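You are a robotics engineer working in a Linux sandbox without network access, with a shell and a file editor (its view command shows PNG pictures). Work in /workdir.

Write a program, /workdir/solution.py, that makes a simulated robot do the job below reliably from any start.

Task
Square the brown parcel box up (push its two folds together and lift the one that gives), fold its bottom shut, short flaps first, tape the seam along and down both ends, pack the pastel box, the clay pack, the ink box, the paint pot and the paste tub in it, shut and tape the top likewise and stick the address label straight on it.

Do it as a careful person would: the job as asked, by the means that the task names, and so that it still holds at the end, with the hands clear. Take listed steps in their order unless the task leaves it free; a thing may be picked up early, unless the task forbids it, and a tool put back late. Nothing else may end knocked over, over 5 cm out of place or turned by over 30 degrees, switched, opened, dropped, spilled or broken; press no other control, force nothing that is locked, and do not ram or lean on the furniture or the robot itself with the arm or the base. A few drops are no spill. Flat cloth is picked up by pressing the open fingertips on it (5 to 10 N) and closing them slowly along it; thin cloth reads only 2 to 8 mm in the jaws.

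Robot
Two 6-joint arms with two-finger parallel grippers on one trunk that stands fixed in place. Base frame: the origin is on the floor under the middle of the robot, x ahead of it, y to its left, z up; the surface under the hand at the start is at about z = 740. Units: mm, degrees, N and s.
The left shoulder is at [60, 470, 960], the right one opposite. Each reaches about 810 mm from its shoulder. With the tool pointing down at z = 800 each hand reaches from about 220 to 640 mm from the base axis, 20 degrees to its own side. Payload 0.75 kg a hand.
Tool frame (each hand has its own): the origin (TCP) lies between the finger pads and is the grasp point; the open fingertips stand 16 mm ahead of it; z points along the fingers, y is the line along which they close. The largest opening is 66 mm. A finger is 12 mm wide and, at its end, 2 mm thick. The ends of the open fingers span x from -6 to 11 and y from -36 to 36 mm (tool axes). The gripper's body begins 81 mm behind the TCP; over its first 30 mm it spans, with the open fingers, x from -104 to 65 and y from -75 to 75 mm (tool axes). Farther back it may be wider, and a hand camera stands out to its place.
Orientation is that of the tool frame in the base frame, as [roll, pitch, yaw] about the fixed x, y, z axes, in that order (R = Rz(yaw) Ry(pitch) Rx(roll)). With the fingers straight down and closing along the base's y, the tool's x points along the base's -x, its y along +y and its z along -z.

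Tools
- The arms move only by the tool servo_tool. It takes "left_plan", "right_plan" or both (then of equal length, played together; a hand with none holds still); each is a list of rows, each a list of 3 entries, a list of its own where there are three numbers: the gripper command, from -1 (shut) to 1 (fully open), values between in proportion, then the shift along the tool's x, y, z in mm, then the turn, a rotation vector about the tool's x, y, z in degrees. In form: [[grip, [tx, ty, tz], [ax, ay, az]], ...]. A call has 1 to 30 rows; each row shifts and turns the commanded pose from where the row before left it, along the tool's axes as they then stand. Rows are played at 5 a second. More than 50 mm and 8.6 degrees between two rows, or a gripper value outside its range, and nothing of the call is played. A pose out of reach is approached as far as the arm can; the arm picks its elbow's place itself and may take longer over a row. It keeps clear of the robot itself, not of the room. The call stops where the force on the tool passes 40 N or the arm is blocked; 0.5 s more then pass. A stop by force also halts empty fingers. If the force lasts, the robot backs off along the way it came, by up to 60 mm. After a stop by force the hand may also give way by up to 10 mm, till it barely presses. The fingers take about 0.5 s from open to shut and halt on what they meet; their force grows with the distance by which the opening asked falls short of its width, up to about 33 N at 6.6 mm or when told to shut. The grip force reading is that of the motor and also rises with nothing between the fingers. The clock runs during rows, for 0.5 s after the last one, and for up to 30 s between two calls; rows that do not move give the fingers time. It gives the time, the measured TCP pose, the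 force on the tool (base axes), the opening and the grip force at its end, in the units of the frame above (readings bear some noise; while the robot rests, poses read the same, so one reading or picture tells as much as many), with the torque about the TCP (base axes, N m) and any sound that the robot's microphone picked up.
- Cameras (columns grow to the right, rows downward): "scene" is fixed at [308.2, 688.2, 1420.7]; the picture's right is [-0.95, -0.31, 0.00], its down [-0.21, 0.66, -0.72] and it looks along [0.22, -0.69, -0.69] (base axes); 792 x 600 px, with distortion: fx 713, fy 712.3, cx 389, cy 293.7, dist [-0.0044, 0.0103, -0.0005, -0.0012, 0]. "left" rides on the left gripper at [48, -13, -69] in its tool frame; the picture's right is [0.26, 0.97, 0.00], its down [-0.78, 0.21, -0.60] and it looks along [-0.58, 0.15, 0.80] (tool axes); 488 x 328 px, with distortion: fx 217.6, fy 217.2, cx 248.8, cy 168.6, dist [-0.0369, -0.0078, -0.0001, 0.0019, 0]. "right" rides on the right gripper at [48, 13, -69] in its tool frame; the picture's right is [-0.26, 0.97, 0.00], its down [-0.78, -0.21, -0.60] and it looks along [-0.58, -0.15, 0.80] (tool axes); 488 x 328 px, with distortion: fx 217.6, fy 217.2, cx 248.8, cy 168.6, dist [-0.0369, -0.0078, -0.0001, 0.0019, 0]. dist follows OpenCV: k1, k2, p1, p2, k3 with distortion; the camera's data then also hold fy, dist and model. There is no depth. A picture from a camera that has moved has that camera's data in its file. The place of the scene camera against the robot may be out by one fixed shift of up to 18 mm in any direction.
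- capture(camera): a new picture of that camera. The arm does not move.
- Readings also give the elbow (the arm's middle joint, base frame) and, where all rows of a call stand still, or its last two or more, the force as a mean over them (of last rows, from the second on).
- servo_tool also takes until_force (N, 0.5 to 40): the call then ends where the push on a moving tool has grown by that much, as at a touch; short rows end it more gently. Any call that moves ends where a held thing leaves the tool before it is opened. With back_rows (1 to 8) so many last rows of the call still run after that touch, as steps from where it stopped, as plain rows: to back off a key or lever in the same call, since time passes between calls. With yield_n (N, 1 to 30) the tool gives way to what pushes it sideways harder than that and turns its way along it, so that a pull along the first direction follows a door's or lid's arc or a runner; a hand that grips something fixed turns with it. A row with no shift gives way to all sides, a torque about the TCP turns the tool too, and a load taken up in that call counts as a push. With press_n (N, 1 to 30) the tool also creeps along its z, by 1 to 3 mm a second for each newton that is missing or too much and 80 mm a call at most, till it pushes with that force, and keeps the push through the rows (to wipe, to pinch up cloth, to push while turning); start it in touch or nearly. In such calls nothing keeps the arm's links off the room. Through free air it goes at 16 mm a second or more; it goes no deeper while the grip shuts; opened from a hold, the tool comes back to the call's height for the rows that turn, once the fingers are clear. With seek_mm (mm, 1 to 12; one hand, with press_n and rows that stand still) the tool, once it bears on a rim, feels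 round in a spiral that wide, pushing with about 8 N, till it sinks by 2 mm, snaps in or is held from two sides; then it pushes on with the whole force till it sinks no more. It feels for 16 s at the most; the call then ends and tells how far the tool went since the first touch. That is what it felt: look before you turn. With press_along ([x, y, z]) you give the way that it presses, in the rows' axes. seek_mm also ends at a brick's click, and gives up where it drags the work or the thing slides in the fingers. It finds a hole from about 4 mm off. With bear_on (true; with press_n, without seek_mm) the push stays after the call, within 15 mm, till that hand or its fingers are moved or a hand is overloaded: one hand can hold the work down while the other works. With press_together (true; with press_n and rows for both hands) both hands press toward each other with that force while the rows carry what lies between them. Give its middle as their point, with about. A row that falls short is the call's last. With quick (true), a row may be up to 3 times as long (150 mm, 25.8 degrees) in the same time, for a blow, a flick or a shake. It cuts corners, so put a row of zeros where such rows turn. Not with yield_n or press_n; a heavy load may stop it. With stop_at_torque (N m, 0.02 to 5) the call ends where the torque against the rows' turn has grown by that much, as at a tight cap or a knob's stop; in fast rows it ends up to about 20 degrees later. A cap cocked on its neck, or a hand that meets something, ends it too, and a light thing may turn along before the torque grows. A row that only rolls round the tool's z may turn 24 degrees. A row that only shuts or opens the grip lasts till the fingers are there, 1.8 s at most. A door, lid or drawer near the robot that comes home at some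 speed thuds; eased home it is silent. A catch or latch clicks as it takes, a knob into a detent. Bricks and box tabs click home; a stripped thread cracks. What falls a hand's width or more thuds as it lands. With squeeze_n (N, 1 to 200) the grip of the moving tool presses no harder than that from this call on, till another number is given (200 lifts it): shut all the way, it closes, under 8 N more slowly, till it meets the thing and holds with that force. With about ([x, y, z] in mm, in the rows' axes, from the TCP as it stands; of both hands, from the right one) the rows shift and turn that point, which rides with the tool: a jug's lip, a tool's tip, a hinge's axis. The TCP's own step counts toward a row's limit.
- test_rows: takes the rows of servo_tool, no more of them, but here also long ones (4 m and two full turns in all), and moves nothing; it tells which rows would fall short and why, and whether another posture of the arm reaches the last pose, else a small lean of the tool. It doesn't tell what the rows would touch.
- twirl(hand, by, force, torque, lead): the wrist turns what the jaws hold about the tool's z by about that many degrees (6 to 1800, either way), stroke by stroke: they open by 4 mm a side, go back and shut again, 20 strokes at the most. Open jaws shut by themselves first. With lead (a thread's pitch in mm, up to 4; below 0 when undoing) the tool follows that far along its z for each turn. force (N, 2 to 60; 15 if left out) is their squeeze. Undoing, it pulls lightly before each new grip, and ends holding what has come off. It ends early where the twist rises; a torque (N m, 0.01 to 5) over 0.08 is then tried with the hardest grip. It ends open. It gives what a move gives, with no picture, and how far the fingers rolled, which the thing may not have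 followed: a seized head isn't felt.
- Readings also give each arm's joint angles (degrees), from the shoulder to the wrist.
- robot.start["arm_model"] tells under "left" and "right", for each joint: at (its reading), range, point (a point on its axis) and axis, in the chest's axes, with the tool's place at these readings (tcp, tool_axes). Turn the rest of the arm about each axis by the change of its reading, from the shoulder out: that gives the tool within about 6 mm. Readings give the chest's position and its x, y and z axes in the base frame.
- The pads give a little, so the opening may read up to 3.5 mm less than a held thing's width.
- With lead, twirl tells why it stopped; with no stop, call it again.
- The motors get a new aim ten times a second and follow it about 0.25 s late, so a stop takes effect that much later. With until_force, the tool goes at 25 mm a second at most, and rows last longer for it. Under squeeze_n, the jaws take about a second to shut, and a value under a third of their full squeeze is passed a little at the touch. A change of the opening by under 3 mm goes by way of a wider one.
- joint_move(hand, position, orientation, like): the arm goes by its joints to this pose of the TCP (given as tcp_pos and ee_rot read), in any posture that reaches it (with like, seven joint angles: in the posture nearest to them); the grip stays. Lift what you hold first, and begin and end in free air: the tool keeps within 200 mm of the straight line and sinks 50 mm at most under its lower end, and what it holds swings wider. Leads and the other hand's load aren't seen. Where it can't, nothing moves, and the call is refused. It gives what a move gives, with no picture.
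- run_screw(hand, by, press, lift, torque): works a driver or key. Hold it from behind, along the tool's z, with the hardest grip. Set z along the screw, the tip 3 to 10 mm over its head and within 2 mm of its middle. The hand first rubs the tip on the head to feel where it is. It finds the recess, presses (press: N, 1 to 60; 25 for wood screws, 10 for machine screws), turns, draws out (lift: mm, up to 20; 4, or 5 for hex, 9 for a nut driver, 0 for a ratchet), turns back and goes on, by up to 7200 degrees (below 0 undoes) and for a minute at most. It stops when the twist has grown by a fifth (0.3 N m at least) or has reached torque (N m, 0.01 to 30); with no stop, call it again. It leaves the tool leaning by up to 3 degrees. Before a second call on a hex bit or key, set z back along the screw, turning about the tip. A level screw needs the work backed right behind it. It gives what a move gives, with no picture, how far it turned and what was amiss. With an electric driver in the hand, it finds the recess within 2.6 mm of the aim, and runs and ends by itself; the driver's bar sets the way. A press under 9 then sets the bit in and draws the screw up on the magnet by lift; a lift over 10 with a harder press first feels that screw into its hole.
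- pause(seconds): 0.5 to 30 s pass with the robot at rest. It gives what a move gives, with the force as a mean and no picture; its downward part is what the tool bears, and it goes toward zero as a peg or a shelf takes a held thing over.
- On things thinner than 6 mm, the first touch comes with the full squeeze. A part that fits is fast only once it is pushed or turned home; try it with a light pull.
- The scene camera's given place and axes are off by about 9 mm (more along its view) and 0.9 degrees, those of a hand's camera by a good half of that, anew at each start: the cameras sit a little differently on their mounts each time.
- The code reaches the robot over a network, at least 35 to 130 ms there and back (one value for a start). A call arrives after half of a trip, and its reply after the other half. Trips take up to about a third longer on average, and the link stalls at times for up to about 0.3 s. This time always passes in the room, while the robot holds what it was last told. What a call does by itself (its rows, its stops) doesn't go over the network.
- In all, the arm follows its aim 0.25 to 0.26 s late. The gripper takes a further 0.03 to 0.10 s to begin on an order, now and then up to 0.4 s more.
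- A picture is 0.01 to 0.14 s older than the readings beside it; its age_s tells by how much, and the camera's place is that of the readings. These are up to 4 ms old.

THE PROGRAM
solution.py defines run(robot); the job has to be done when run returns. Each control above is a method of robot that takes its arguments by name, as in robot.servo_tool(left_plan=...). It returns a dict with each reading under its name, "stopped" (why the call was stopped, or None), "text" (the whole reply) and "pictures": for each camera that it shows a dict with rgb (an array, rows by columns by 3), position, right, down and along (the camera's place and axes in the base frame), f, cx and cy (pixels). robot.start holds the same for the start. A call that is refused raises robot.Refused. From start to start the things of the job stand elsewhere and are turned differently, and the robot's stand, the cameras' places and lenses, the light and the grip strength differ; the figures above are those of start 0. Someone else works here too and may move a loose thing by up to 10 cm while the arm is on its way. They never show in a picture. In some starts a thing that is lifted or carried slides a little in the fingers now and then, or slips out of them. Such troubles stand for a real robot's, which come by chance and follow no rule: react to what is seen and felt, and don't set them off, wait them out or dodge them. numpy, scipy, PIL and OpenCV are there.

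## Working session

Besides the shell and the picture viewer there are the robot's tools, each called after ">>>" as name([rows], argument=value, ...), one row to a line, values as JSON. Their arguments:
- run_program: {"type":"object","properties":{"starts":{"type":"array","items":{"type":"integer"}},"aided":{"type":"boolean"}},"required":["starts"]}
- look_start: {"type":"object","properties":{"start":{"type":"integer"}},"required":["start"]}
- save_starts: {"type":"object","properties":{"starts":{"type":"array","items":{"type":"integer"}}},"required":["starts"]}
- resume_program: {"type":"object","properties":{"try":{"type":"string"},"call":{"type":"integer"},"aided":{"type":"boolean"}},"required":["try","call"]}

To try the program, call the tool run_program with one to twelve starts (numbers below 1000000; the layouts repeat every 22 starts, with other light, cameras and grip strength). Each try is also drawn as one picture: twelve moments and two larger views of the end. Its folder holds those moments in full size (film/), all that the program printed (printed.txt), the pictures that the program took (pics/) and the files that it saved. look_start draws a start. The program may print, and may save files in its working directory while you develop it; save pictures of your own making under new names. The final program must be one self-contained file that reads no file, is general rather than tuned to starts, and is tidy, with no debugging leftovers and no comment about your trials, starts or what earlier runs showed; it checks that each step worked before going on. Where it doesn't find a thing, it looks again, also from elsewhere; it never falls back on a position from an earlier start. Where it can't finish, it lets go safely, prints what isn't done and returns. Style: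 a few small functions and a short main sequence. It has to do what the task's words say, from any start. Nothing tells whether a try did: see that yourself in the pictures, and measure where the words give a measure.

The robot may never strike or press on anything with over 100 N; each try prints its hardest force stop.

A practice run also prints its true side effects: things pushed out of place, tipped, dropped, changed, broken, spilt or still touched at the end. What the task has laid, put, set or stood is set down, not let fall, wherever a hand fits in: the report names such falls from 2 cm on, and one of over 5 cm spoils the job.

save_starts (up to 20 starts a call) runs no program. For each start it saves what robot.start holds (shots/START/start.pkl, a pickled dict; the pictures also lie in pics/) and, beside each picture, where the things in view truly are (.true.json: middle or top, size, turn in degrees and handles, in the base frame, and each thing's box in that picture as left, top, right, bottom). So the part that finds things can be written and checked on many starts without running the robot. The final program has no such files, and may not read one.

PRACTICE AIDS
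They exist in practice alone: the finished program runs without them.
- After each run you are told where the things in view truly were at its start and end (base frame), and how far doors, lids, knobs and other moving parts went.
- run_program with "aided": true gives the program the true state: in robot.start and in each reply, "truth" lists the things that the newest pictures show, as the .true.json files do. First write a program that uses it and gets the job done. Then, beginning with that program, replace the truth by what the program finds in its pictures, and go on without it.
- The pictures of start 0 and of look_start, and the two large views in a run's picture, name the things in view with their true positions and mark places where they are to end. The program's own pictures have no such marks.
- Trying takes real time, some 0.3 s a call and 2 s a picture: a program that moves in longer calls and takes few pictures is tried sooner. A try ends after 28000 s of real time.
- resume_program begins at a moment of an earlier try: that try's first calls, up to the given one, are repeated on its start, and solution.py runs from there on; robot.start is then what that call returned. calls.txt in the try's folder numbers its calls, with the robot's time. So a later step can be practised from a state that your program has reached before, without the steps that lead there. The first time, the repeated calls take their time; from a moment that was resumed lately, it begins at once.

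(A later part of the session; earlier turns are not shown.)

>>> run_program(starts=[0,9,12,14,15,20,21,7], aided=true)

```text
start 0: the program ran to its end; ended at 257 s after 107 calls; force stops 0; side effects: none; picture: runs/082_start0/film.png
truly, at the start (base frame, mm): brown parcel box middle [474.0, -17.0, 742.0], turned -87.0 degrees; pastel box middle [565.0, 349.0, 757.0], turned -66.0 degrees; brown parcel box inside top [435.0, -18.0, 823.0], turned -87.0 degrees; clay pack middle [474.0, 357.0, 760.0], turned -66.0 degrees; ink box middle [399.0, 329.0, 773.0], turned -66.0 degrees; paint pot middle [517.0, 261.0, 769.0], turned 24.0 degrees; paste tub middle [437.0, 242.0, 764.0], turned 24.0 degrees; address label middle [677.0, -245.0, 815.0], turned -107.0 degrees; brown parcel box front bottom flap middle [388.0, -21.0, 742.0], turned to 0.0 degrees (shut 90.0, open 0.0); brown parcel box left bottom flap middle [390.0, 10.0, 748.0], turned to 0.0 degrees (shut 90.0, open 0.0); goods tray middle [492.0, 316.0, 745.0], turned -66.0 degrees; brown parcel box back bottom flap middle [395.0, -180.0, 751.0], turned to 0.0 degrees (shut 90.0, open 0.0); brown parcel box left wall middle [473.0, 13.0, 748.0], turned to 2.0 degrees (shut 90.0, open 0.0); brown parcel box back wall middle [481.0, -176.0, 751.0], turned to 178.0 degrees (shut 90.0, open 0.0); brown parcel box left top flap middle [555.0, 17.0, 748.0], turned to 0.0 degrees (shut 90.0, open 0.0); brown parcel box front top flap middle [560.0, -13.0, 742.0], turned to 0.0 degrees (shut 90.0, open 0.0)
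truly, at the end (base frame, mm): brown parcel box middle [483.0, 0.0, 866.0], turned 142.0 degrees; pastel box middle [565.0, 349.0, 757.0], turned -66.0 degrees; brown parcel box inside top [433.0, -64.0, 906.0], turned 142.0 degrees; clay pack middle [474.0, 357.0, 760.0], turned -66.0 degrees; ink box middle [399.0, 329.0, 773.0], turned -66.0 degrees; paint pot middle [517.0, 261.0, 769.0], turned 24.0 degrees; paste tub middle [437.0, 242.0, 764.0], turned 24.0 degrees; address label middle [677.0, -245.0, 815.0], turned -107.0 degrees; brown parcel box right bottom flap middle [334.0, 15.0, 949.0], turned to -1.0 degrees (shut 90.0, open 0.0); brown parcel box back bottom flap middle [361.0, -110.0, 953.0], turned to -1.1 degrees (shut 90.0, open 0.0); brown parcel box front bottom flap middle [483.0, 1.0, 953.0], turned to -0.9 degrees (shut 90.0, open 0.0); brown parcel box left bottom flap middle [510.0, -124.0, 949.0], turned to 0.3 degrees (shut 90.0, open 0.0); brown parcel box right wall middle [334.0, 14.0, 866.0], turned to 79.8 degrees (shut 90.0, open 0.0); brown parcel box back wall middle [361.0, -109.0, 866.0], turned to 100.2 degrees (shut 90.0, open 0.0); brown parcel box left wall middle [510.0, -124.0, 866.0], turned to 79.8 degrees (shut 90.0, open 0.0); brown parcel box right top flap middle [335.0, 14.0, 784.0], turned to 0.9 degrees (shut 90.0, open 0.0)
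truly, parts that move: brown parcel box front bottom flap turns from 90 (shut) to 0 (open) degrees: 0 at the start, -4.3 to 0.1 on the way, -0.9 at the end; brown parcel box left bottom flap turns from 90 (shut) to 0 (open) degrees: 0 at the start, 0 to 0.4 on the way, 0.3 at the end; brown parcel box back bottom flap turns from 90 (shut) to 0 (open) degrees: 0 at the start, -10.4 to 1.6 on the way, -1.1 at the end; brown parcel box left wall turns from 90 (shut) to 0 (open) degrees: 2 at the start, 2 to 123.2 on the way, 79.8 at the end; brown parcel box back wall turns from 90 (shut) to 0 (open) degrees: 178 at the start, 56.8 to 178 on the way, 100.2 at the end; brown parcel box left top flap turns from 90 (shut) to 0 (open) degrees: 0 at the start, 0 to 0 on the way, 0 at the end; brown parcel box front top flap turns from 90 (shut) to 0 (open) degrees: 0 at the start, 0 to 1.4 on the way, 1.4 at the end; brown parcel box back top flap turns from 90 (shut) to 0 (open) degrees: 0 at the start, 0 to 0.4 on the way, 0.4 at the end
DONE 275s

start 9: the program ran to its end; ended at 75 s after 24 calls; force stops 0; side effects: none; picture: runs/082_start9/film.png
truly, at the start (base frame, mm): brown parcel box middle [412.0, -66.0, 742.0], turned -73.0 degrees; pastel box middle [615.0, 277.0, 757.0], turned -116.0 degrees; brown parcel box inside top [374.0, -78.0, 823.0], turned -73.0 degrees; clay pack middle [563.0, 353.0, 760.0], turned -116.0 degrees; ink box middle [493.0, 392.0, 773.0], turned -116.0 degrees; paint pot middle [517.0, 258.0, 769.0], turned -26.0 degrees; paste tub middle [451.0, 306.0, 764.0], turned -26.0 degrees; address label middle [691.0, -213.0, 815.0], turned -101.0 degrees; brown parcel box left bottom flap middle [325.0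, -62.0, 748.0], turned to 0.0 degrees (shut 90.0, open 0.0); brown parcel box front bottom flap middle [330.0, -92.0, 742.0], turned to 0.0 degrees (shut 90.0, open 0.0); goods tray middle [543.0, 312.0, 745.0], turned -116.0 degrees; brown parcel box left wall middle [403.0, -37.0, 748.0], turned to 2.0 degrees (shut 90.0, open 0.0); brown parcel box left top flap middle [482.0, -13.0, 748.0], turned to 0.0 degrees (shut 90.0, open 0.0); brown parcel box back bottom flap middle [377.0, -244.0, 751.0], turned to 0.0 degrees (shut 90.0, open 0.0); brown parcel box front top flap middle [495.0, -40.0, 742.0], turned to 0.0 degrees (shut 90.0, open 0.0); brown parcel box back wall middle [460.0, -219.0, 751.0], turned to 178.0 degrees (shut 90.0, open 0.0)
truly, at the end (base frame, mm): pastel box middle [615.0, 277.0, 757.0], turned -116.0 degrees; brown parcel box inside top [374.0, -78.0, 823.0], turned -73.0 degrees; clay pack middle [563.0, 353.0, 760.0], turned -116.0 degrees; ink box middle [493.0, 392.0, 773.0], turned -116.0 degrees; paint pot middle [517.0, 258.0, 769.0], turned -26.0 degrees; paste tub middle [451.0, 306.0, 764.0], turned -26.0 degrees; address label middle [691.0, -213.0, 815.0], turned -101.0 degrees; brown parcel box back wall middle [460.0, -219.0, 751.0], turned to 178.0 degrees (shut 90.0, open 0.0); brown parcel box right wall middle [469.0, -248.0, 745.0], turned to 2.0 degrees (shut 90.0, open 0.0); brown parcel box right bottom flap middle [390.0, -272.0, 745.0], turned to -0.0 degrees (shut 90.0, open 0.0); brown parcel box back bottom flap middle [377.0, -244.0, 751.0], turned to 0.0 degrees (shut 90.0, open 0.0); brown parcel box right top flap middle [547.0, -223.0, 745.0], turned to -0.0 degrees (shut 90.0, open 0.0); brown parcel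 box back top flap middle [542.0, -193.0, 751.0], turned to 0.0 degrees (shut 90.0, open 0.0); brown parcel box left bottom flap middle [325.0, -62.0, 748.0], turned to 0.0 degrees (shut 90.0, open 0.0); brown parcel box left wall middle [403.0, -37.0, 748.0], turned to 2.0 degrees (shut 90.0, open 0.0); brown parcel box front bottom flap middle [330.0, -92.0, 742.0], turned to 0.0 degrees (shut 90.0, open 0.0)
truly, parts that move: brown parcel box left bottom flap turns from 90 (shut) to 0 (open) degrees: 0 at the start, 0 to 0 on the way, 0 at the end; brown parcel box front bottom flap turns from 90 (shut) to 0 (open) degrees: 0 at the start, 0 to 0 on the way, 0 at the end; brown parcel box left wall turns from 90 (shut) to 0 (open) degrees: 2 at the start, 2 to 2 on the way, 2 at the end; brown parcel box left top flap turns from 90 (shut) to 0 (open) degrees: 0 at the start, 0 to 0 on the way, 0 at the end; brown parcel box back bottom flap turns from 90 (shut) to 0 (open) degrees: 0 at the start, 0 to 0 on the way, 0 at the end; brown parcel box front top flap turns from 90 (shut) to 0 (open) degrees: 0 at the start, 0 to 0 on the way, 0 at the end; brown parcel box back wall turns from 90 (shut) to 0 (open) degrees: 178 at the start, 178 to 178 on the way, 178 at the end; brown parcel box right bottom flap turns from 90 (shut) to 0 (open) degrees: -0 at the start, -0 to -0 on the way, -0 at the end
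EXC make_room Trouble('a hand fell short')

start 12: the program ran to its end; ended at 158 s after 62 calls; force stops 0; side effects: none; picture: runs/082_start12/film.png
truly, at the start (base frame, mm): pastel box middle [510.0, 388.0, 757.0], turned 9.0 degrees; brown parcel box inside top [460.0, -77.0, 823.0], turned -86.0 degrees; clay pack middle [477.0, 302.0, 760.0], turned 9.0 degrees; ink box middle [484.0, 222.0, 773.0], turned 9.0 degrees; paint pot middle [581.0, 318.0, 769.0], turned 99.0 degrees; paste tub middle [578.0, 236.0, 764.0], turned 99.0 degrees; address label middle [682.0, -255.0, 815.0], turned -83.0 degrees; brown parcel box left bottom flap middle [416.0, -50.0, 748.0], turned to 0.0 degrees (shut 90.0, open 0.0); brown parcel box front bottom flap middle [414.0, -81.0, 742.0], turned to 0.0 degrees (shut 90.0, open 0.0); brown parcel box back bottom flap middle [425.0, -240.0, 751.0], turned to 0.0 degrees (shut 90.0, open 0.0); brown parcel box left wall middle [498.0, -45.0, 748.0], turned to 2.0 degrees (shut 90.0, open 0.0); brown parcel box back wall middle [511.0, -234.0, 751.0], turned to 178.0 degrees (shut 90.0, open 0.0); brown parcel box left top flap middle [580.0, -39.0, 748.0], turned to 0.0 degrees (shut 90.0, open 0.0); brown parcel box front top flap middle [586.0, -68.0, 742.0], turned to 0.0 degrees (shut 90.0, open 0.0)
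truly, at the end (base frame, mm): pastel box middle [510.0, 388.0, 757.0], turned 9.0 degrees; brown parcel box inside top [376.0, -28.0, 823.0], turned -90.0 degrees; clay pack middle [477.0, 302.0, 760.0], turned 9.0 degrees; ink box middle [484.0, 222.0, 773.0], turned 9.0 degrees; paint pot middle [581.0, 318.0, 769.0], turned 99.0 degrees; paste tub middle [578.0, 236.0, 764.0], turned 99.0 degrees; address label middle [682.0, -255.0, 815.0], turned -83.0 degrees; brown parcel box right wall middle [414.0, -216.0, 762.0], turned to 14.4 degrees (shut 90.0, open 0.0); brown parcel box front bottom flap middle [329.0, -27.0, 742.0], turned to 0.0 degrees (shut 90.0, open 0.0); brown parcel box left bottom flap middle [333.0, 6.0, 765.0], turned to 0.4 degrees (shut 90.0, open 0.0); red tape gun middle [459.0, -426.0, 769.0], turned 16.0 degrees; brown parcel box back bottom flap middle [328.0, -182.0, 786.0], turned to 0.0 degrees (shut 90.0, open 0.0); brown parcel box back wall middle [414.0, -183.0, 786.0], turned to 165.6 degrees (shut 90.0, open 0.0); brown parcel box right bottom flap middle [332.0, -215.0, 762.0], turned to 0.1 degrees (shut 90.0, open 0.0); brown parcel box right top flap middle [497.0, -216.0, 762.0], turned to -0.0 degrees (shut 90.0, open 0.0); brown parcel box back top flap middle [501.0, -183.0, 786.0], turned to 0.0 degrees (shut 90.0, open 0.0)
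truly, parts that move: brown parcel box left bottom flap turns from 90 (shut) to 0 (open) degrees: 0 at the start, 0 to 0.4 on the way, 0.4 at the end; brown parcel box front bottom flap turns from 90 (shut) to 0 (open) degrees: 0 at the start, 0 to 0.1 on the way, 0 at the end; brown parcel box back bottom flap turns from 90 (shut) to 0 (open) degrees: 0 at the start, 0 to 0 on the way, 0 at the end; brown parcel box left wall turns from 90 (shut) to 0 (open) degrees: 2 at the start, 2 to 64.4 on the way, 14.4 at the end; brown parcel box back wall turns from 90 (shut) to 0 (open) degrees: 178 at the start, 115.6 to 178 on the way, 165.6 at the end; brown parcel box left top flap turns from 90 (shut) to 0 (open) degrees: 0 at the start, 0 to 0 on the way, 0 at the end; brown parcel box front top flap turns from 90 (shut) to 0 (open) degrees: 0 at the start, 0 to 0.1 on the way, 0.1 at the end; brown parcel box back top flap turns from 90 (shut) to 0 (open) degrees: 0 at the start, 0 to 0 on the way, 0 at the end
EXC open_box2 Trouble('a hand fell short')

start 14: the program ran to its end; ended at 259 s after 102 calls; force stops 0; side effects: none; picture: runs/082_start14/film.png
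truly, at the start (base frame, mm): brown parcel box middle [465.0, 25.0, 742.0], turned -90.0 degrees; pastel box middle [519.0, 267.0, 757.0], turned 114.0 degrees; brown parcel box inside top [425.0, 25.0, 823.0], turned -90.0 degrees; clay pack middle [610.0, 259.0, 760.0], turned 114.0 degrees; ink box middle [685.0, 287.0, 773.0], turned 114.0 degrees; paint pot middle [568.0, 355.0, 769.0], turned -156.0 degrees; paste tub middle [647.0, 374.0, 764.0], turned -156.0 degrees; address label middle [679.0, -130.0, 815.0], turned -90.0 degrees; goods tray middle [592.0, 300.0, 745.0], turned 114.0 degrees; brown parcel box back bottom flap middle [379.0, -135.0, 751.0], turned to 0.0 degrees (shut 90.0, open 0.0); brown parcel box back wall middle [465.0, -135.0, 751.0], turned to 178.0 degrees (shut 90.0, open 0.0); brown parcel box front bottom flap middle [379.0, 25.0, 742.0], turned to 0.0 degrees (shut 90.0, open 0.0); brown parcel box left bottom flap middle [383.0, 55.0, 748.0], turned to 0.0 degrees (shut 90.0, open 0.0); brown parcel box left wall middle [465.0, 55.0, 748.0], turned to 2.0 degrees (shut 90.0, open 0.0); brown parcel box back top flap middle [551.0, -135.0, 751.0], turned to 0.0 degrees (shut 90.0, open 0.0); brown parcel box front top flap middle [551.0, 25.0, 742.0], turned to 0.0 degrees (shut 90.0, open 0.0)
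truly, at the end (base frame, mm): brown parcel box middle [486.0, -8.0, 866.0], turned 142.0 degrees; pastel box middle [519.0, 267.0, 757.0], turned 114.0 degrees; brown parcel box inside top [436.0, -73.0, 906.0], turned 142.0 degrees; clay pack middle [610.0, 259.0, 760.0], turned 114.0 degrees; ink box middle [685.0, 287.0, 773.0], turned 114.0 degrees; paint pot middle [568.0, 355.0, 769.0], turned -156.0 degrees; paste tub middle [647.0, 374.0, 764.0], turned -156.0 degrees; address label middle [679.0, -130.0, 815.0], turned -90.0 degrees; brown parcel box back bottom flap middle [367.0, -121.0, 953.0], turned to -1.0 degrees (shut 90.0, open 0.0); brown parcel box right bottom flap middle [338.0, 5.0, 949.0], turned to -1.0 degrees (shut 90.0, open 0.0); brown parcel box front bottom flap middle [486.0, -8.0, 953.0], turned to -1.0 degrees (shut 90.0, open 0.0); brown parcel box left bottom flap middle [515.0, -133.0, 949.0], turned to 0.3 degrees (shut 90.0, open 0.0); brown parcel box right wall middle [338.0, 4.0, 866.0], turned to 80.9 degrees (shut 90.0, open 0.0); brown parcel box back wall middle [367.0, -121.0, 866.0], turned to 99.1 degrees (shut 90.0, open 0.0); brown parcel box left wall middle [515.0, -133.0, 866.0], turned to 80.9 degrees (shut 90.0, open 0.0); brown parcel box right top flap middle [339.0, 4.0, 784.0], turned to 0.9 degrees (shut 90.0, open 0.0)
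truly, parts that move: brown parcel box back bottom flap turns from 90 (shut) to 0 (open) degrees: 0 at the start, -10.7 to 1.2 on the way, -1 at the end; brown parcel box back wall turns from 90 (shut) to 0 (open) degrees: 178 at the start, 58.2 to 178 on the way, 99.1 at the end; brown parcel box front bottom flap turns from 90 (shut) to 0 (open) degrees: 0 at the start, -4.3 to 0.1 on the way, -1 at the end; brown parcel box left bottom flap turns from 90 (shut) to 0 (open) degrees: 0 at the start, 0 to 0.3 on the way, 0.3 at the end; brown parcel box left wall turns from 90 (shut) to 0 (open) degrees: 2 at the start, 2 to 121.8 on the way, 80.9 at the end; brown parcel box back top flap turns from 90 (shut) to 0 (open) degrees: 0 at the start, 0 to 0.2 on the way, 0.2 at the end; brown parcel box front top flap turns from 90 (shut) to 0 (open) degrees: 0 at the start, 0 to 0.3 on the way, 0.3 at the end; brown parcel box right wall turns from 90 (shut) to 0 (open) degrees: 2 at the start, 2 to 91.2 on the way, 80.9 at the end
DONE 295s

start 15: the program ran to its end; ended at 157 s after 64 calls; force stops 0; side effects: none; picture: runs/082_start15/film.png
truly, at the start (base frame, mm): pastel box middle [418.0, 248.0, 757.0], turned 154.0 degrees; brown parcel box inside top [454.0, -117.0, 823.0], turned -102.0 degrees; clay pack middle [493.0, 301.0, 760.0], turned 154.0 degrees; ink box middle [532.0, 371.0, 773.0], turned 154.0 degrees; paint pot middle [398.0, 347.0, 769.0], turned -116.0 degrees; paste tub middle [446.0, 412.0, 764.0], turned -116.0 degrees; address label middle [684.0, -272.0, 815.0], turned -108.0 degrees; brown parcel box left bottom flap middle [419.0, -78.0, 748.0], turned to 0.0 degrees (shut 90.0, open 0.0); brown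 parcel box front bottom flap middle [409.0, -107.0, 742.0], turned to 0.0 degrees (shut 90.0, open 0.0); brown parcel box left wall middle [500.0, -96.0, 748.0], turned to 2.0 degrees (shut 90.0, open 0.0); brown parcel box back bottom flap middle [375.0, -263.0, 751.0], turned to 0.0 degrees (shut 90.0, open 0.0); brown parcel box right bottom flap middle [372.0, -293.0, 745.0], turned to -0.0 degrees (shut 90.0, open 0.0); brown parcel box back wall middle [459.0, -281.0, 751.0], turned to 178.0 degrees (shut 90.0, open 0.0); brown parcel box left top flap middle [580.0, -113.0, 748.0], turned to 0.0 degrees (shut 90.0, open 0.0); brown parcel box right wall middle [452.0, -311.0, 745.0], turned to 2.0 degrees (shut 90.0, open 0.0); brown parcel box front top flap middle [578.0, -143.0, 742.0], turned to 0.0 degrees (shut 90.0, open 0.0)
truly, at the end (base frame, mm): pastel box middle [418.0, 248.0, 757.0], turned 154.0 degrees; brown parcel box inside top [406.0, -22.0, 823.0], turned -95.0 degrees; clay pack middle [493.0, 301.0, 760.0], turned 154.0 degrees; ink box middle [532.0, 371.0, 773.0], turned 154.0 degrees; paint pot middle [398.0, 347.0, 769.0], turned -116.0 degrees; paste tub middle [446.0, 412.0, 764.0], turned -116.0 degrees; address label middle [684.0, -272.0, 815.0], turned -108.0 degrees; brown parcel box front bottom flap middle [359.0, -18.0, 742.0], turned to 0.0 degrees (shut 90.0, open 0.0); brown parcel box right wall middle [430.0, -213.0, 760.0], turned to 13.3 degrees (shut 90.0, open 0.0); brown parcel box left bottom flap middle [366.0, 14.0, 764.0], turned to 0.3 degrees (shut 90.0, open 0.0); brown parcel box back bottom flap middle [347.0, -173.0, 782.0], turned to 0.0 degrees (shut 90.0, open 0.0); brown parcel box right bottom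 flap middle [348.0, -206.0, 760.0], turned to 0.1 degrees (shut 90.0, open 0.0); brown parcel box back wall middle [433.0, -180.0, 782.0], turned to 166.7 degrees (shut 90.0, open 0.0); brown parcel box right top flap middle [513.0, -219.0, 760.0], turned to -0.0 degrees (shut 90.0, open 0.0); brown parcel box back top flap middle [519.0, -187.0, 782.0], turned to 0.0 degrees (shut 90.0, open 0.0); brown parcel box left wall middle [448.0, 8.0, 764.0], turned to 13.3 degrees (shut 90.0, open 0.0)
truly, parts that move: brown parcel box left bottom flap turns from 90 (shut) to 0 (open) degrees: 0 at the start, 0 to 0.3 on the way, 0.3 at the end; brown parcel box front bottom flap turns from 90 (shut) to 0 (open) degrees: 0 at the start, 0 to 0.1 on the way, 0 at the end; brown parcel box left wall turns from 90 (shut) to 0 (open) degrees: 2 at the start, 2 to 62.1 on the way, 13.3 at the end; brown parcel box back bottom flap turns from 90 (shut) to 0 (open) degrees: 0 at the start, 0 to 0 on the way, 0 at the end; brown parcel box right bottom flap turns from 90 (shut) to 0 (open) degrees: -0 at the start, -0 to 0.1 on the way, 0.1 at the end; brown parcel box back wall turns from 90 (shut) to 0 (open) degrees: 178 at the start, 117.9 to 178 on the way, 166.7 at the end; brown parcel box left top flap turns from 90 (shut) to 0 (open) degrees: 0 at the start, 0 to 0 on the way, 0 at the end; brown parcel box right wall turns from 90 (shut) to 0 (open) degrees: 2 at the start, 2 to 62.1 on the way, 13.3 at the end
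EXC open_box2 Trouble('a hand fell short')

start 20: the program ran to its end; ended at 76 s after 27 calls; force stops 1, the hardest at 44 N; side effects: pc carton back is still touched; pc carton left bottom is still touched; picture: runs/082_start20/film.png
truly, at the start (base frame, mm): brown parcel box middle [456.0, 25.0, 742.0], turned -101.0 degrees; pastel box middle [408.0, 384.0, 757.0], turned 18.0 degrees; brown parcel box inside top [418.0, 33.0, 823.0], turned -101.0 degrees; clay pack middle [389.0, 294.0, 760.0], turned 18.0 degrees; ink box middle [409.0, 216.0, 773.0], turned 18.0 degrees; paint pot middle [490.0, 325.0, 769.0], turned 108.0 degrees; paste tub middle [499.0, 245.0, 764.0], turned 108.0 degrees; address label middle [687.0, -177.0, 815.0], turned -62.0 degrees; brown parcel box back bottom flap middle [341.0, -115.0, 751.0], turned to 0.0 degrees (shut 90.0, open 0.0); brown parcel box front bottom flap middle [372.0, 42.0, 742.0], turned to 0.0 degrees (shut 90.0, open 0.0); brown parcel box left bottom flap middle [381.0, 70.0, 748.0], turned to 0.0 degrees (shut 90.0, open 0.0); brown parcel box back wall middle [426.0, -132.0, 751.0], turned to 178.0 degrees (shut 90.0, open 0.0); brown parcel box left wall middle [462.0, 55.0, 748.0], turned to 2.0 degrees (shut 90.0, open 0.0); goods tray middle [432.0, 307.0, 745.0], turned 18.0 degrees; brown parcel box back top flap middle [510.0, -149.0, 751.0], turned to 0.0 degrees (shut 90.0, open 0.0); brown parcel box front top flap middle [541.0, 8.0, 742.0], turned to 0.0 degrees (shut 90.0, open 0.0)
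truly, at the end (base frame, mm): brown parcel box middle [456.0, 36.0, 742.0], turned -92.0 degrees; pastel box middle [408.0, 384.0, 757.0], turned 18.0 degrees; brown parcel box inside top [417.0, 37.0, 823.0], turned -92.0 degrees; clay pack middle [389.0, 294.0, 760.0], turned 18.0 degrees; ink box middle [409.0, 216.0, 773.0], turned 18.0 degrees; paint pot middle [490.0, 325.0, 769.0], turned 108.0 degrees; paste tub middle [499.0, 245.0, 764.0], turned 108.0 degrees; address label middle [687.0, -177.0, 815.0], turned -62.0 degrees; brown parcel box back wall middle [450.0, -124.0, 751.0], turned to 178.0 degrees (shut 90.0, open 0.0); brown parcel box left bottom flap middle [375.0, 69.0, 748.0], turned to 0.3 degrees (shut 90.0, open 0.0); brown parcel box back bottom flap middle [364.0, -121.0, 751.0], turned to -0.0 degrees (shut 90.0, open 0.0); brown parcel box front bottom flap middle [370.0, 39.0, 742.0], turned to 0.0 degrees (shut 90.0, open 0.0); brown parcel box left wall middle [458.0, 66.0, 748.0], turned to 2.0 degrees (shut 90.0, open 0.0); brown parcel box back top flap middle [536.0, -128.0, 751.0], turned to -0.0 degrees (shut 90.0, open 0.0); brown parcel box left top flap middle [540.0, 62.0, 748.0], turned to 0.0 degrees (shut 90.0, open 0.0); brown parcel box front top flap middle [543.0, 32.0, 742.0], turned to 0.0 degrees (shut 90.0, open 0.0)
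truly, parts that move: brown parcel box back bottom flap turns from 90 (shut) to 0 (open) degrees: 0 at the start, 0 to 0 on the way, -0 at the end; brown parcel box front bottom flap turns from 90 (shut) to 0 (open) degrees: 0 at the start, 0 to 0.1 on the way, 0 at the end; brown parcel box left bottom flap turns from 90 (shut) to 0 (open) degrees: 0 at the start, 0 to 0.3 on the way, 0.3 at the end; brown parcel box back wall turns from 90 (shut) to 0 (open) degrees: 178 at the start, 178 to 178 on the way, 178 at the end; brown parcel box left wall turns from 90 (shut) to 0 (open) degrees: 2 at the start, 2 to 2 on the way, 2 at the end; brown parcel box back top flap turns from 90 (shut) to 0 (open) degrees: 0 at the start, 0 to 0 on the way, -0 at the end; brown parcel box front top flap turns from 90 (shut) to 0 (open) degrees: 0 at the start, 0 to 0 on the way, 0 at the end; brown parcel box left top flap turns from 90 (shut) to 0 (open) degrees: 0 at the start, 0 to 0 on the way, 0 at the end
EXC make_room Trouble('stopped in row 2 (right hand): the force on the tool passed its limit at 44 N (the readings are from after the

start 21: the program ran to its end; ended at 271 s after 109 calls; force stops 0; side effects: none; picture: runs/082_start21/film.png
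truly, at the start (base frame, mm): pastel box middle [458.0, 379.0, 757.0], turned 53.0 degrees; brown parcel box inside top [462.0, 15.0, 823.0], turned -123.0 degrees; clay pack middle [494.0, 295.0, 760.0], turned 53.0 degrees; ink box middle [555.0, 242.0, 773.0], turned 53.0 degrees; paint pot middle [558.0, 378.0, 769.0], turned 143.0 degrees; paste tub middle [612.0, 318.0, 764.0], turned 143.0 degrees; address label middle [688.0, -206.0, 815.0], turned -88.0 degrees; brown parcel box back bottom flap middle [337.0, -95.0, 751.0], turned to 0.0 degrees (shut 90.0, open 0.0); brown parcel box right bottom flap middle [324.0, -122.0, 745.0], turned to -0.0 degrees (shut 90.0, open 0.0); goods tray middle [521.0, 331.0, 745.0], turned 53.0 degrees; brown parcel box left bottom flap middle [443.0, 63.0, 748.0], turned to 0.0 degrees (shut 90.0, open 0.0); brown parcel box back wall middle [409.0, -141.0, 751.0], turned to 178.0 degrees (shut 90.0, open 0.0); brown parcel box right wall middle [393.0, -167.0, 745.0], turned to 2.0 degrees (shut 90.0, open 0.0); brown parcel box front bottom flap middle [423.0, 40.0, 742.0], turned to 0.0 degrees (shut 90.0, open 0.0); brown parcel box left wall middle [512.0, 19.0, 748.0], turned to 2.0 degrees (shut 90.0, open 0.0); brown parcel box back top flap middle [482.0, -188.0, 751.0], turned to 0.0 degrees (shut 90.0, open 0.0)
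truly, at the end (base frame, mm): brown parcel box middle [485.0, -5.0, 866.0], turned 142.0 degrees; pastel box middle [458.0, 379.0, 757.0], turned 53.0 degrees; brown parcel box inside top [434.0, -69.0, 906.0], turned 142.0 degrees; clay pack middle [494.0, 295.0, 760.0], turned 53.0 degrees; ink box middle [555.0, 242.0, 773.0], turned 53.0 degrees; paint pot middle [558.0, 378.0, 769.0], turned 143.0 degrees; paste tub middle [612.0, 318.0, 764.0], turned 143.0 degrees; address label middle [688.0, -206.0, 815.0], turned -88.0 degrees; brown parcel box back bottom flap middle [365.0, -117.0, 953.0], turned to -0.9 degrees (shut 90.0, open 0.0); brown parcel box right bottom flap middle [337.0, 8.0, 949.0], turned to -0.4 degrees (shut 90.0, open 0.0); brown parcel box front bottom flap middle [485.0, -4.0, 953.0], turned to -0.9 degrees (shut 90.0, open 0.0); brown parcel box left bottom flap middle [513.0, -130.0, 949.0], turned to 0.3 degrees (shut 90.0, open 0.0); brown parcel box right wall middle [337.0, 8.0, 866.0], turned to 80.9 degrees (shut 90.0, open 0.0); brown parcel box back wall middle [365.0, -117.0, 866.0], turned to 99.1 degrees (shut 90.0, open 0.0); brown parcel box left wall middle [513.0, -130.0, 866.0], turned to 80.9 degrees (shut 90.0, open 0.0); brown parcel box right top flap middle [337.0, 8.0, 784.0], turned to 0.7 degrees (shut 90.0, open 0.0)
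truly, parts that move: brown parcel box back bottom flap turns from 90 (shut) to 0 (open) degrees: 0 at the start, -10.8 to 0.9 on the way, -0.9 at the end; brown parcel box right bottom flap turns from 90 (shut) to 0 (open) degrees: -0 at the start, -0.4 to 0.1 on the way, -0.4 at the end; brown parcel box left bottom flap turns from 90 (shut) to 0 (open) degrees: 0 at the start, 0 to 0.4 on the way, 0.3 at the end; brown parcel box back wall turns from 90 (shut) to 0 (open) degrees: 178 at the start, 57.6 to 178 on the way, 99.1 at the end; brown parcel box right wall turns from 90 (shut) to 0 (open) degrees: 2 at the start, 2 to 122.4 on the way, 80.9 at the end; brown parcel box front bottom flap turns from 90 (shut) to 0 (open) degrees: 0 at the start, -4.4 to 0.1 on the way, -0.9 at the end; brown parcel box left wall turns from 90 (shut) to 0 (open) degrees: 2 at the start, 2 to 122.4 on the way, 80.9 at the end; brown parcel box back top flap turns from 90 (shut) to 0 (open) degrees: 0 at the start, 0 to 0.2 on the way, 0.2 at the end
DONE 299s

start 7: the program ran to its end; ended at 154 s after 56 calls; force stops 1, the hardest at 40 N; side effects: pc carton back is still touched; pc carton left bottom is still touched; picture: runs/082_start7/film.png
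truly, at the start (base frame, mm): brown parcel box middle [480.0, -32.0, 742.0], turned -86.0 degrees; pastel box middle [655.0, 228.0, 757.0], turned -121.0 degrees; brown parcel box inside top [440.0, -35.0, 823.0], turned -86.0 degrees; clay pack middle [610.0, 309.0, 760.0], turned -121.0 degrees; ink box middle [544.0, 354.0, 773.0], turned -121.0 degrees; paint pot middle [555.0, 219.0, 769.0], turned -31.0 degrees; paste tub middle [495.0, 273.0, 764.0], turned -31.0 degrees; address label middle [721.0, -197.0, 815.0], turned -86.0 degrees; goods tray middle [587.0, 270.0, 745.0], turned -121.0 degrees; brown parcel box left bottom flap middle [395.0, -8.0, 748.0], turned to 0.0 degrees (shut 90.0, open 0.0); brown parcel box front bottom flap middle [393.0, -39.0, 742.0], turned to 0.0 degrees (shut 90.0, open 0.0); brown parcel box back bottom flap middle [405.0, -198.0, 751.0], turned to 0.0 degrees (shut 90.0, open 0.0); brown parcel box left wall middle [477.0, -2.0, 748.0], turned to 2.0 degrees (shut 90.0, open 0.0); brown parcel box right bottom flap middle [412.0, -228.0, 745.0], turned to -0.0 degrees (shut 90.0, open 0.0); brown parcel box back wall middle [492.0, -192.0, 751.0], turned to 178.0 degrees (shut 90.0, open 0.0); brown parcel box left top flap middle [560.0, 4.0, 748.0], turned to 0.0 degrees (shut 90.0, open 0.0)
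truly, at the end (base frame, mm): pastel box middle [655.0, 228.0, 757.0], turned -121.0 degrees; brown parcel box inside top [420.0, 5.0, 823.0], turned -90.0 degrees; clay pack middle [610.0, 309.0, 760.0], turned -121.0 degrees; ink box middle [544.0, 354.0, 773.0], turned -121.0 degrees; paint pot middle [555.0, 219.0, 769.0], turned -31.0 degrees; paste tub middle [495.0, 273.0, 764.0], turned -31.0 degrees; address label middle [721.0, -197.0, 815.0], turned -86.0 degrees; brown parcel box right wall middle [460.0, -185.0, 745.0], turned to 2.0 degrees (shut 90.0, open 0.0); brown parcel box back wall middle [460.0, -155.0, 751.0], turned to 178.0 degrees (shut 90.0, open 0.0); brown parcel box left bottom flap middle [377.0, 35.0, 748.0], turned to 0.3 degrees (shut 90.0, open 0.0); brown parcel box right bottom flap middle [378.0, -185.0, 745.0], turned to 0.1 degrees (shut 90.0, open 0.0); brown parcel box back bottom flap middle [374.0, -155.0, 751.0], turned to 0.0 degrees (shut 90.0, open 0.0); brown parcel box left wall middle [459.0, 35.0, 748.0], turned to 2.0 degrees (shut 90.0, open 0.0); brown parcel box front bottom flap middle [373.0, 5.0, 742.0], turned to 0.0 degrees (shut 90.0, open 0.0); brown parcel box right top flap middle [542.0, -185.0, 745.0], turned to -0.0 degrees (shut 90.0, open 0.0); brown parcel box back top flap middle [546.0, -155.0, 751.0], turned to 0.0 degrees (shut 90.0, open 0.0)
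truly, parts that move: brown parcel box left bottom flap turns from 90 (shut) to 0 (open) degrees: 0 at the start, 0 to 0.4 on the way, 0.3 at the end; brown parcel box front bottom flap turns from 90 (shut) to 0 (open) degrees: 0 at the start, 0 to 0.1 on the way, 0 at the end; brown parcel box back bottom flap turns from 90 (shut) to 0 (open) degrees: 0 at the start, 0 to 0 on the way, 0 at the end; brown parcel box left wall turns from 90 (shut) to 0 (open) degrees: 2 at the start, 2 to 2 on the way, 2 at the end; brown parcel box right bottom flap turns from 90 (shut) to 0 (open) degrees: -0 at the start, -0 to 0.1 on the way, 0.1 at the end; brown parcel box back wall turns from 90 (shut) to 0 (open) degrees: 178 at the start, 178 to 178 on the way, 178 at the end; brown parcel box left top flap turns from 90 (shut) to 0 (open) degrees: 0 at the start, 0 to 0 on the way, 0 at the end; brown parcel box right wall turns from 90 (shut) to 0 (open) degrees: 2 at the start, 2 to 2 on the way, 2 at the end
EXC make_room Trouble('stopped in row 2 (right hand): the force on the tool passed its limit at 40 N (the readings are from after the
```

```bash
cd /workdir; cat runs/082_start20/log.txt | cut -c1-190; tail -4 runs/082_start9/log.txt | cut -c1-250; tail -3 runs/082_start12/log.txt | cut -c1-250; tail -2 runs/082_start12/calls.txt | cut -c1-600; grep -h "make_room:1[4-9]\|FLAT" runs/082_start7/log.txt | tail -22 | cut -c1-170
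```

```text
== survey #0 real 0
 fit black #1 left ok q0.44 n51 s12 x[] errNone 9.6s
 fit black #2 right ok q0.45 n48 s11 x[] errNone 2.2s
#3 survey:3 t9 l:[319 329 1028] e[-1 0 4] F[3 -1 2] w66 r:[322 -328 1027] e[2 1 3] F[3 2 2] w66 | box[456 25 742] y-101 t0
#4 look:2 t15 r:[468 -397 966] e[0 1 4] F[1 0 2] w66 | box[456 25 742] y-101 t0
 fit GUN #6 right ok q0.69 n35 s17 x[497.8 -345.3 4. ] err[-3.2 -7.3 2. ] 12.1s
#7 look:2 t26 l:[356 54 977] e[1 0 5] F[0 0 2] w66 r:[364 -256 932] e[1 2 5] F[1 0 2] w66 | box[456 25 742] y-101 t0
#8 look:2 t28 l:[377 44 954] e[1 0 5] F[0 0 2] w66 r:[376 -242 954] e[1 2 5] F[0 0 1] w66 | box[456 25 742] y-101 t0
#12 look:2 t32 l:[471 1 947] e[0 0 7] F[-4 4 0] w66 r:[472 -200 949] e[0 1 8] F[-3 -2 0] w66
#16 look:2 t40 l:[440 11 962] e[1 1 5] F[3 -4 -2] w66 r:[443 -206 973] e[1 1 9] F[4 1 0] w66
#17 look:2 t44 l:[429 11 986] e[1 0 6] F[4 -5 -2] w66 r:[428 -211 988] e[0 0 9] F[5 2 0] w66
 fit FLAT_BOX #19 left ok q0.51 n81 s20 x[446.4 23.6 -7.6] err[-9.6 -1.4 3.4] 13.1s
 fit FLAT_BOX #20 right ok q0.52 n79 s21 x[448.3 24.4 -8.6] err[-7.7 -0.6 2.4] 8.6s
 fit FLAT_BOX #10 left ok q0.45 n96 s19 x[451.6 24.2 -9.3] err[-4.4 -0.8 1.7] 8.1s
 fit FLAT_BOX #11 right ok q0.53 n86 s24 x[452.2 24.9 -9.5] err[-3.8 -0.1 1.5] 6.0s
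 fit FLAT_BOX #14 left ok q0.47 n93 s20 x[451.8 24.8 -9.5] err[-4.2 -0.2 1.5] 7.1s
 fit FLAT_BOX #15 right ok q0.53 n87 s25 x[451.9 24.8 -9.5] err[-4.1 -0.2 1.5] 5.5s
== make_room #20 real 110
#21 make_room:12 t68 l:[418 92 894] e[2 -1 5] F[1 0 2] w0 r:[404 -166 902] e[2 1 8] F[-3 -3 0] w0
#22 make_room:12 t71 l:[407 113 874] e[1 0 4] F[-1 -1 1] w0 r:[401 -167 879] e[2 2 9] F[-4 -3 0] w0
#23 make_room:13 t72 l:[410 114 772] e[4 1 7] F[2 0 2] w0 r:[402 -166 776] e[3 3 11] F[2 1 1] w0
#24 make_room:14 t73 l:[407 116 748] e[1 2 5] F[-4 3 13] w0 r:[400 -166 756] e[0 3 13] F[-5 -6 23] w0
#25 make_room:16 t75 l:[394 117 750] e[4 2 7] F[0 0 6] w0 r:[432 -162 755] e[2 3 12] F[-9 -9 16] w0
#26 make_room:17 t76 l:[394 117 748] e[0 0 0] F[-1 1 4] w0 r:[433 -162 757] e[0 0 0] F[-2 -1 2] w0
EXC Trouble('stopped in row 2 (right hand): the force on the tool passed its limit at 44 N (the readings are from after the stop); the commanded pose is now the measured one') ['make_room:79
#22 make_room:12 t74 l:[333 -11 879] e[1 -3 9] F[-3 4 -1] w0 r:[450 -263 877] e[1 3 7] F[-5 0 -1] w0
 WARN make_room:13 {'left J6': (-6 2)}
#23 make_room:13 t75 l:[333 -11 879] e[0 0 0] F[-2 4 0] w0 r:[452 -262 844] e[0 0 0] F[1 0 2] w0
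EXC Trouble('a hand fell short') ['make_room:788' 'move:269' 'play:76' 'play:281']
 WARN bend_over:10 {'left stand': (-70 3)}
#61 bend_over:10 t158 l:[273 -71 817] e[0 0 0] F[-2 7 7] w0 r:[412 -311 799] e[0 0 0] F[1 0 2] w0 lw14
EXC Trouble('a hand fell short') ['open_box2:912' 'bend_over:829' 'move:269' 'play:76' 'play:281']
61 157.9 s servo_tool
62 157.9 s capture
 fit FLAT_BOX #14 left ok q0.50 n91 s23 x[470.7 -28.4 5.8] err[-9.3 3.6 1.8] 10.3s
 fit FLAT_BOX #15 right ok q0.54 n94 s27 x[471.1 -28.4 5.8] err[-8.9 3.6 1.8] 7.6s
#24 make_room:14 t79 l:[405 49 749] e[2 4 6] F[-6 5 13] w0 r:[473 -227 754] e[1 2 11] F[-6 -4 22] w0
#25 make_room:16 t82 l:[393 94 750] e[3 0 7] F[4 -4 0] w0 r:[442 -191 755] e[11 -4 12] F[5 -1 7] w0
#26 make_room:17 t83 l:[394 94 749] e[4 0 6] F[-7 10 17] w0 r:[441 -191 755] e[11 -5 12] F[3 -6 22] w0
#27 make_room:17 t84 l:[395 94 749] e[4 0 6] F[-3 8 25] w0 r:[441 -191 755] e[11 -5 12] F[2 -10 32] w0
#28 make_room:18 t85 l:[390 93 768] e[0 0 -2] F[2 -2 -3] w0 r:[415 -171 763] e[-15 15 -7] F[4 4 -3] w0
#29 make_room:19 t86 l:[390 92 873] e[0 -2 3] F[-1 0 -3] w0 r:[421 -177 868] e[-9 10 -2] F[1 1 -2] w0
 fit FLAT_BOX #33 left ok q0.53 n75 s21 x[461.9 17.4 -8.7] err[-18.1 49.4 -12.7] 3.5s
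 fit FLAT_BOX #34 right ok q0.54 n83 s24 x[463.4 16.2 -8.8] err[-16.6 48.2 -12.8] 2.2s
#38 make_room:14 t115 l:[419 106 750] e[2 1 7] F[-4 5 13] w0 r:[413 -175 754] e[0 3 11] F[-6 -7 24] w0
#39 make_room:16 t116 l:[400 102 751] e[9 8 8] F[2 2 5] w0 r:[429 -175 754] e[-1 11 11] F[-6 -2 15] w0
#40 make_room:17 t117 l:[399 97 750] e[9 4 7] F[-5 14 21] w0 r:[430 -175 754] e[0 11 11] F[-5 1 29] w0
#41 make_room:17 t118 l:[399 97 750] e[9 3 6] F[-6 16 23] w0 r:[431 -176 754] e[0 10 11] F[-8 4 36] w0
#42 make_room:18 t120 l:[379 81 768] e[-11 -12 -2] F[0 -1 -3] w0 r:[434 -201 760] e[5 -14 -10] F[2 2 -2] w0
#43 make_room:19 t121 l:[383 85 872] e[-7 -9 2] F[0 -1 -2] w0 r:[434 -195 867] e[4 -8 -3] F[1 1 -3] w0
 fit FLAT_BOX #47 left ok q0.53 n83 s23 x[438.2 5.4 5.7] err[-41.8 37.4 1.7] 3.2s
 fit FLAT_BOX #48 right ok q0.52 n82 s22 x[438.6 5.4 5.4] err[-41.4 37.4 1.4] 2.3s
#52 make_room:14 t150 l:[373 82 750] e[2 3 6] F[-6 6 15] w0 r:[438 -193 754] e[1 3 11] F[-5 -5 21] w0
#53 make_room:16 t151 l:[387 88 750] e[-3 -6 7] F[-6 3 9] w0 r:[438 -189 754] e[8 -3 11] F[2 -2 7] w0
#54 make_room:17 t152 l:[389 88 749] e[-1 -5 6] F[-10 5 20] w0 r:[438 -189 754] e[8 -3 11] F[-4 -9 27] w0
#55 make_room:17 t154 l:[391 89 750] e[0 0 0] F[-2 2 6] w0 r:[439 -188 755] e[0 0 0] F[0 1 0] w0
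```

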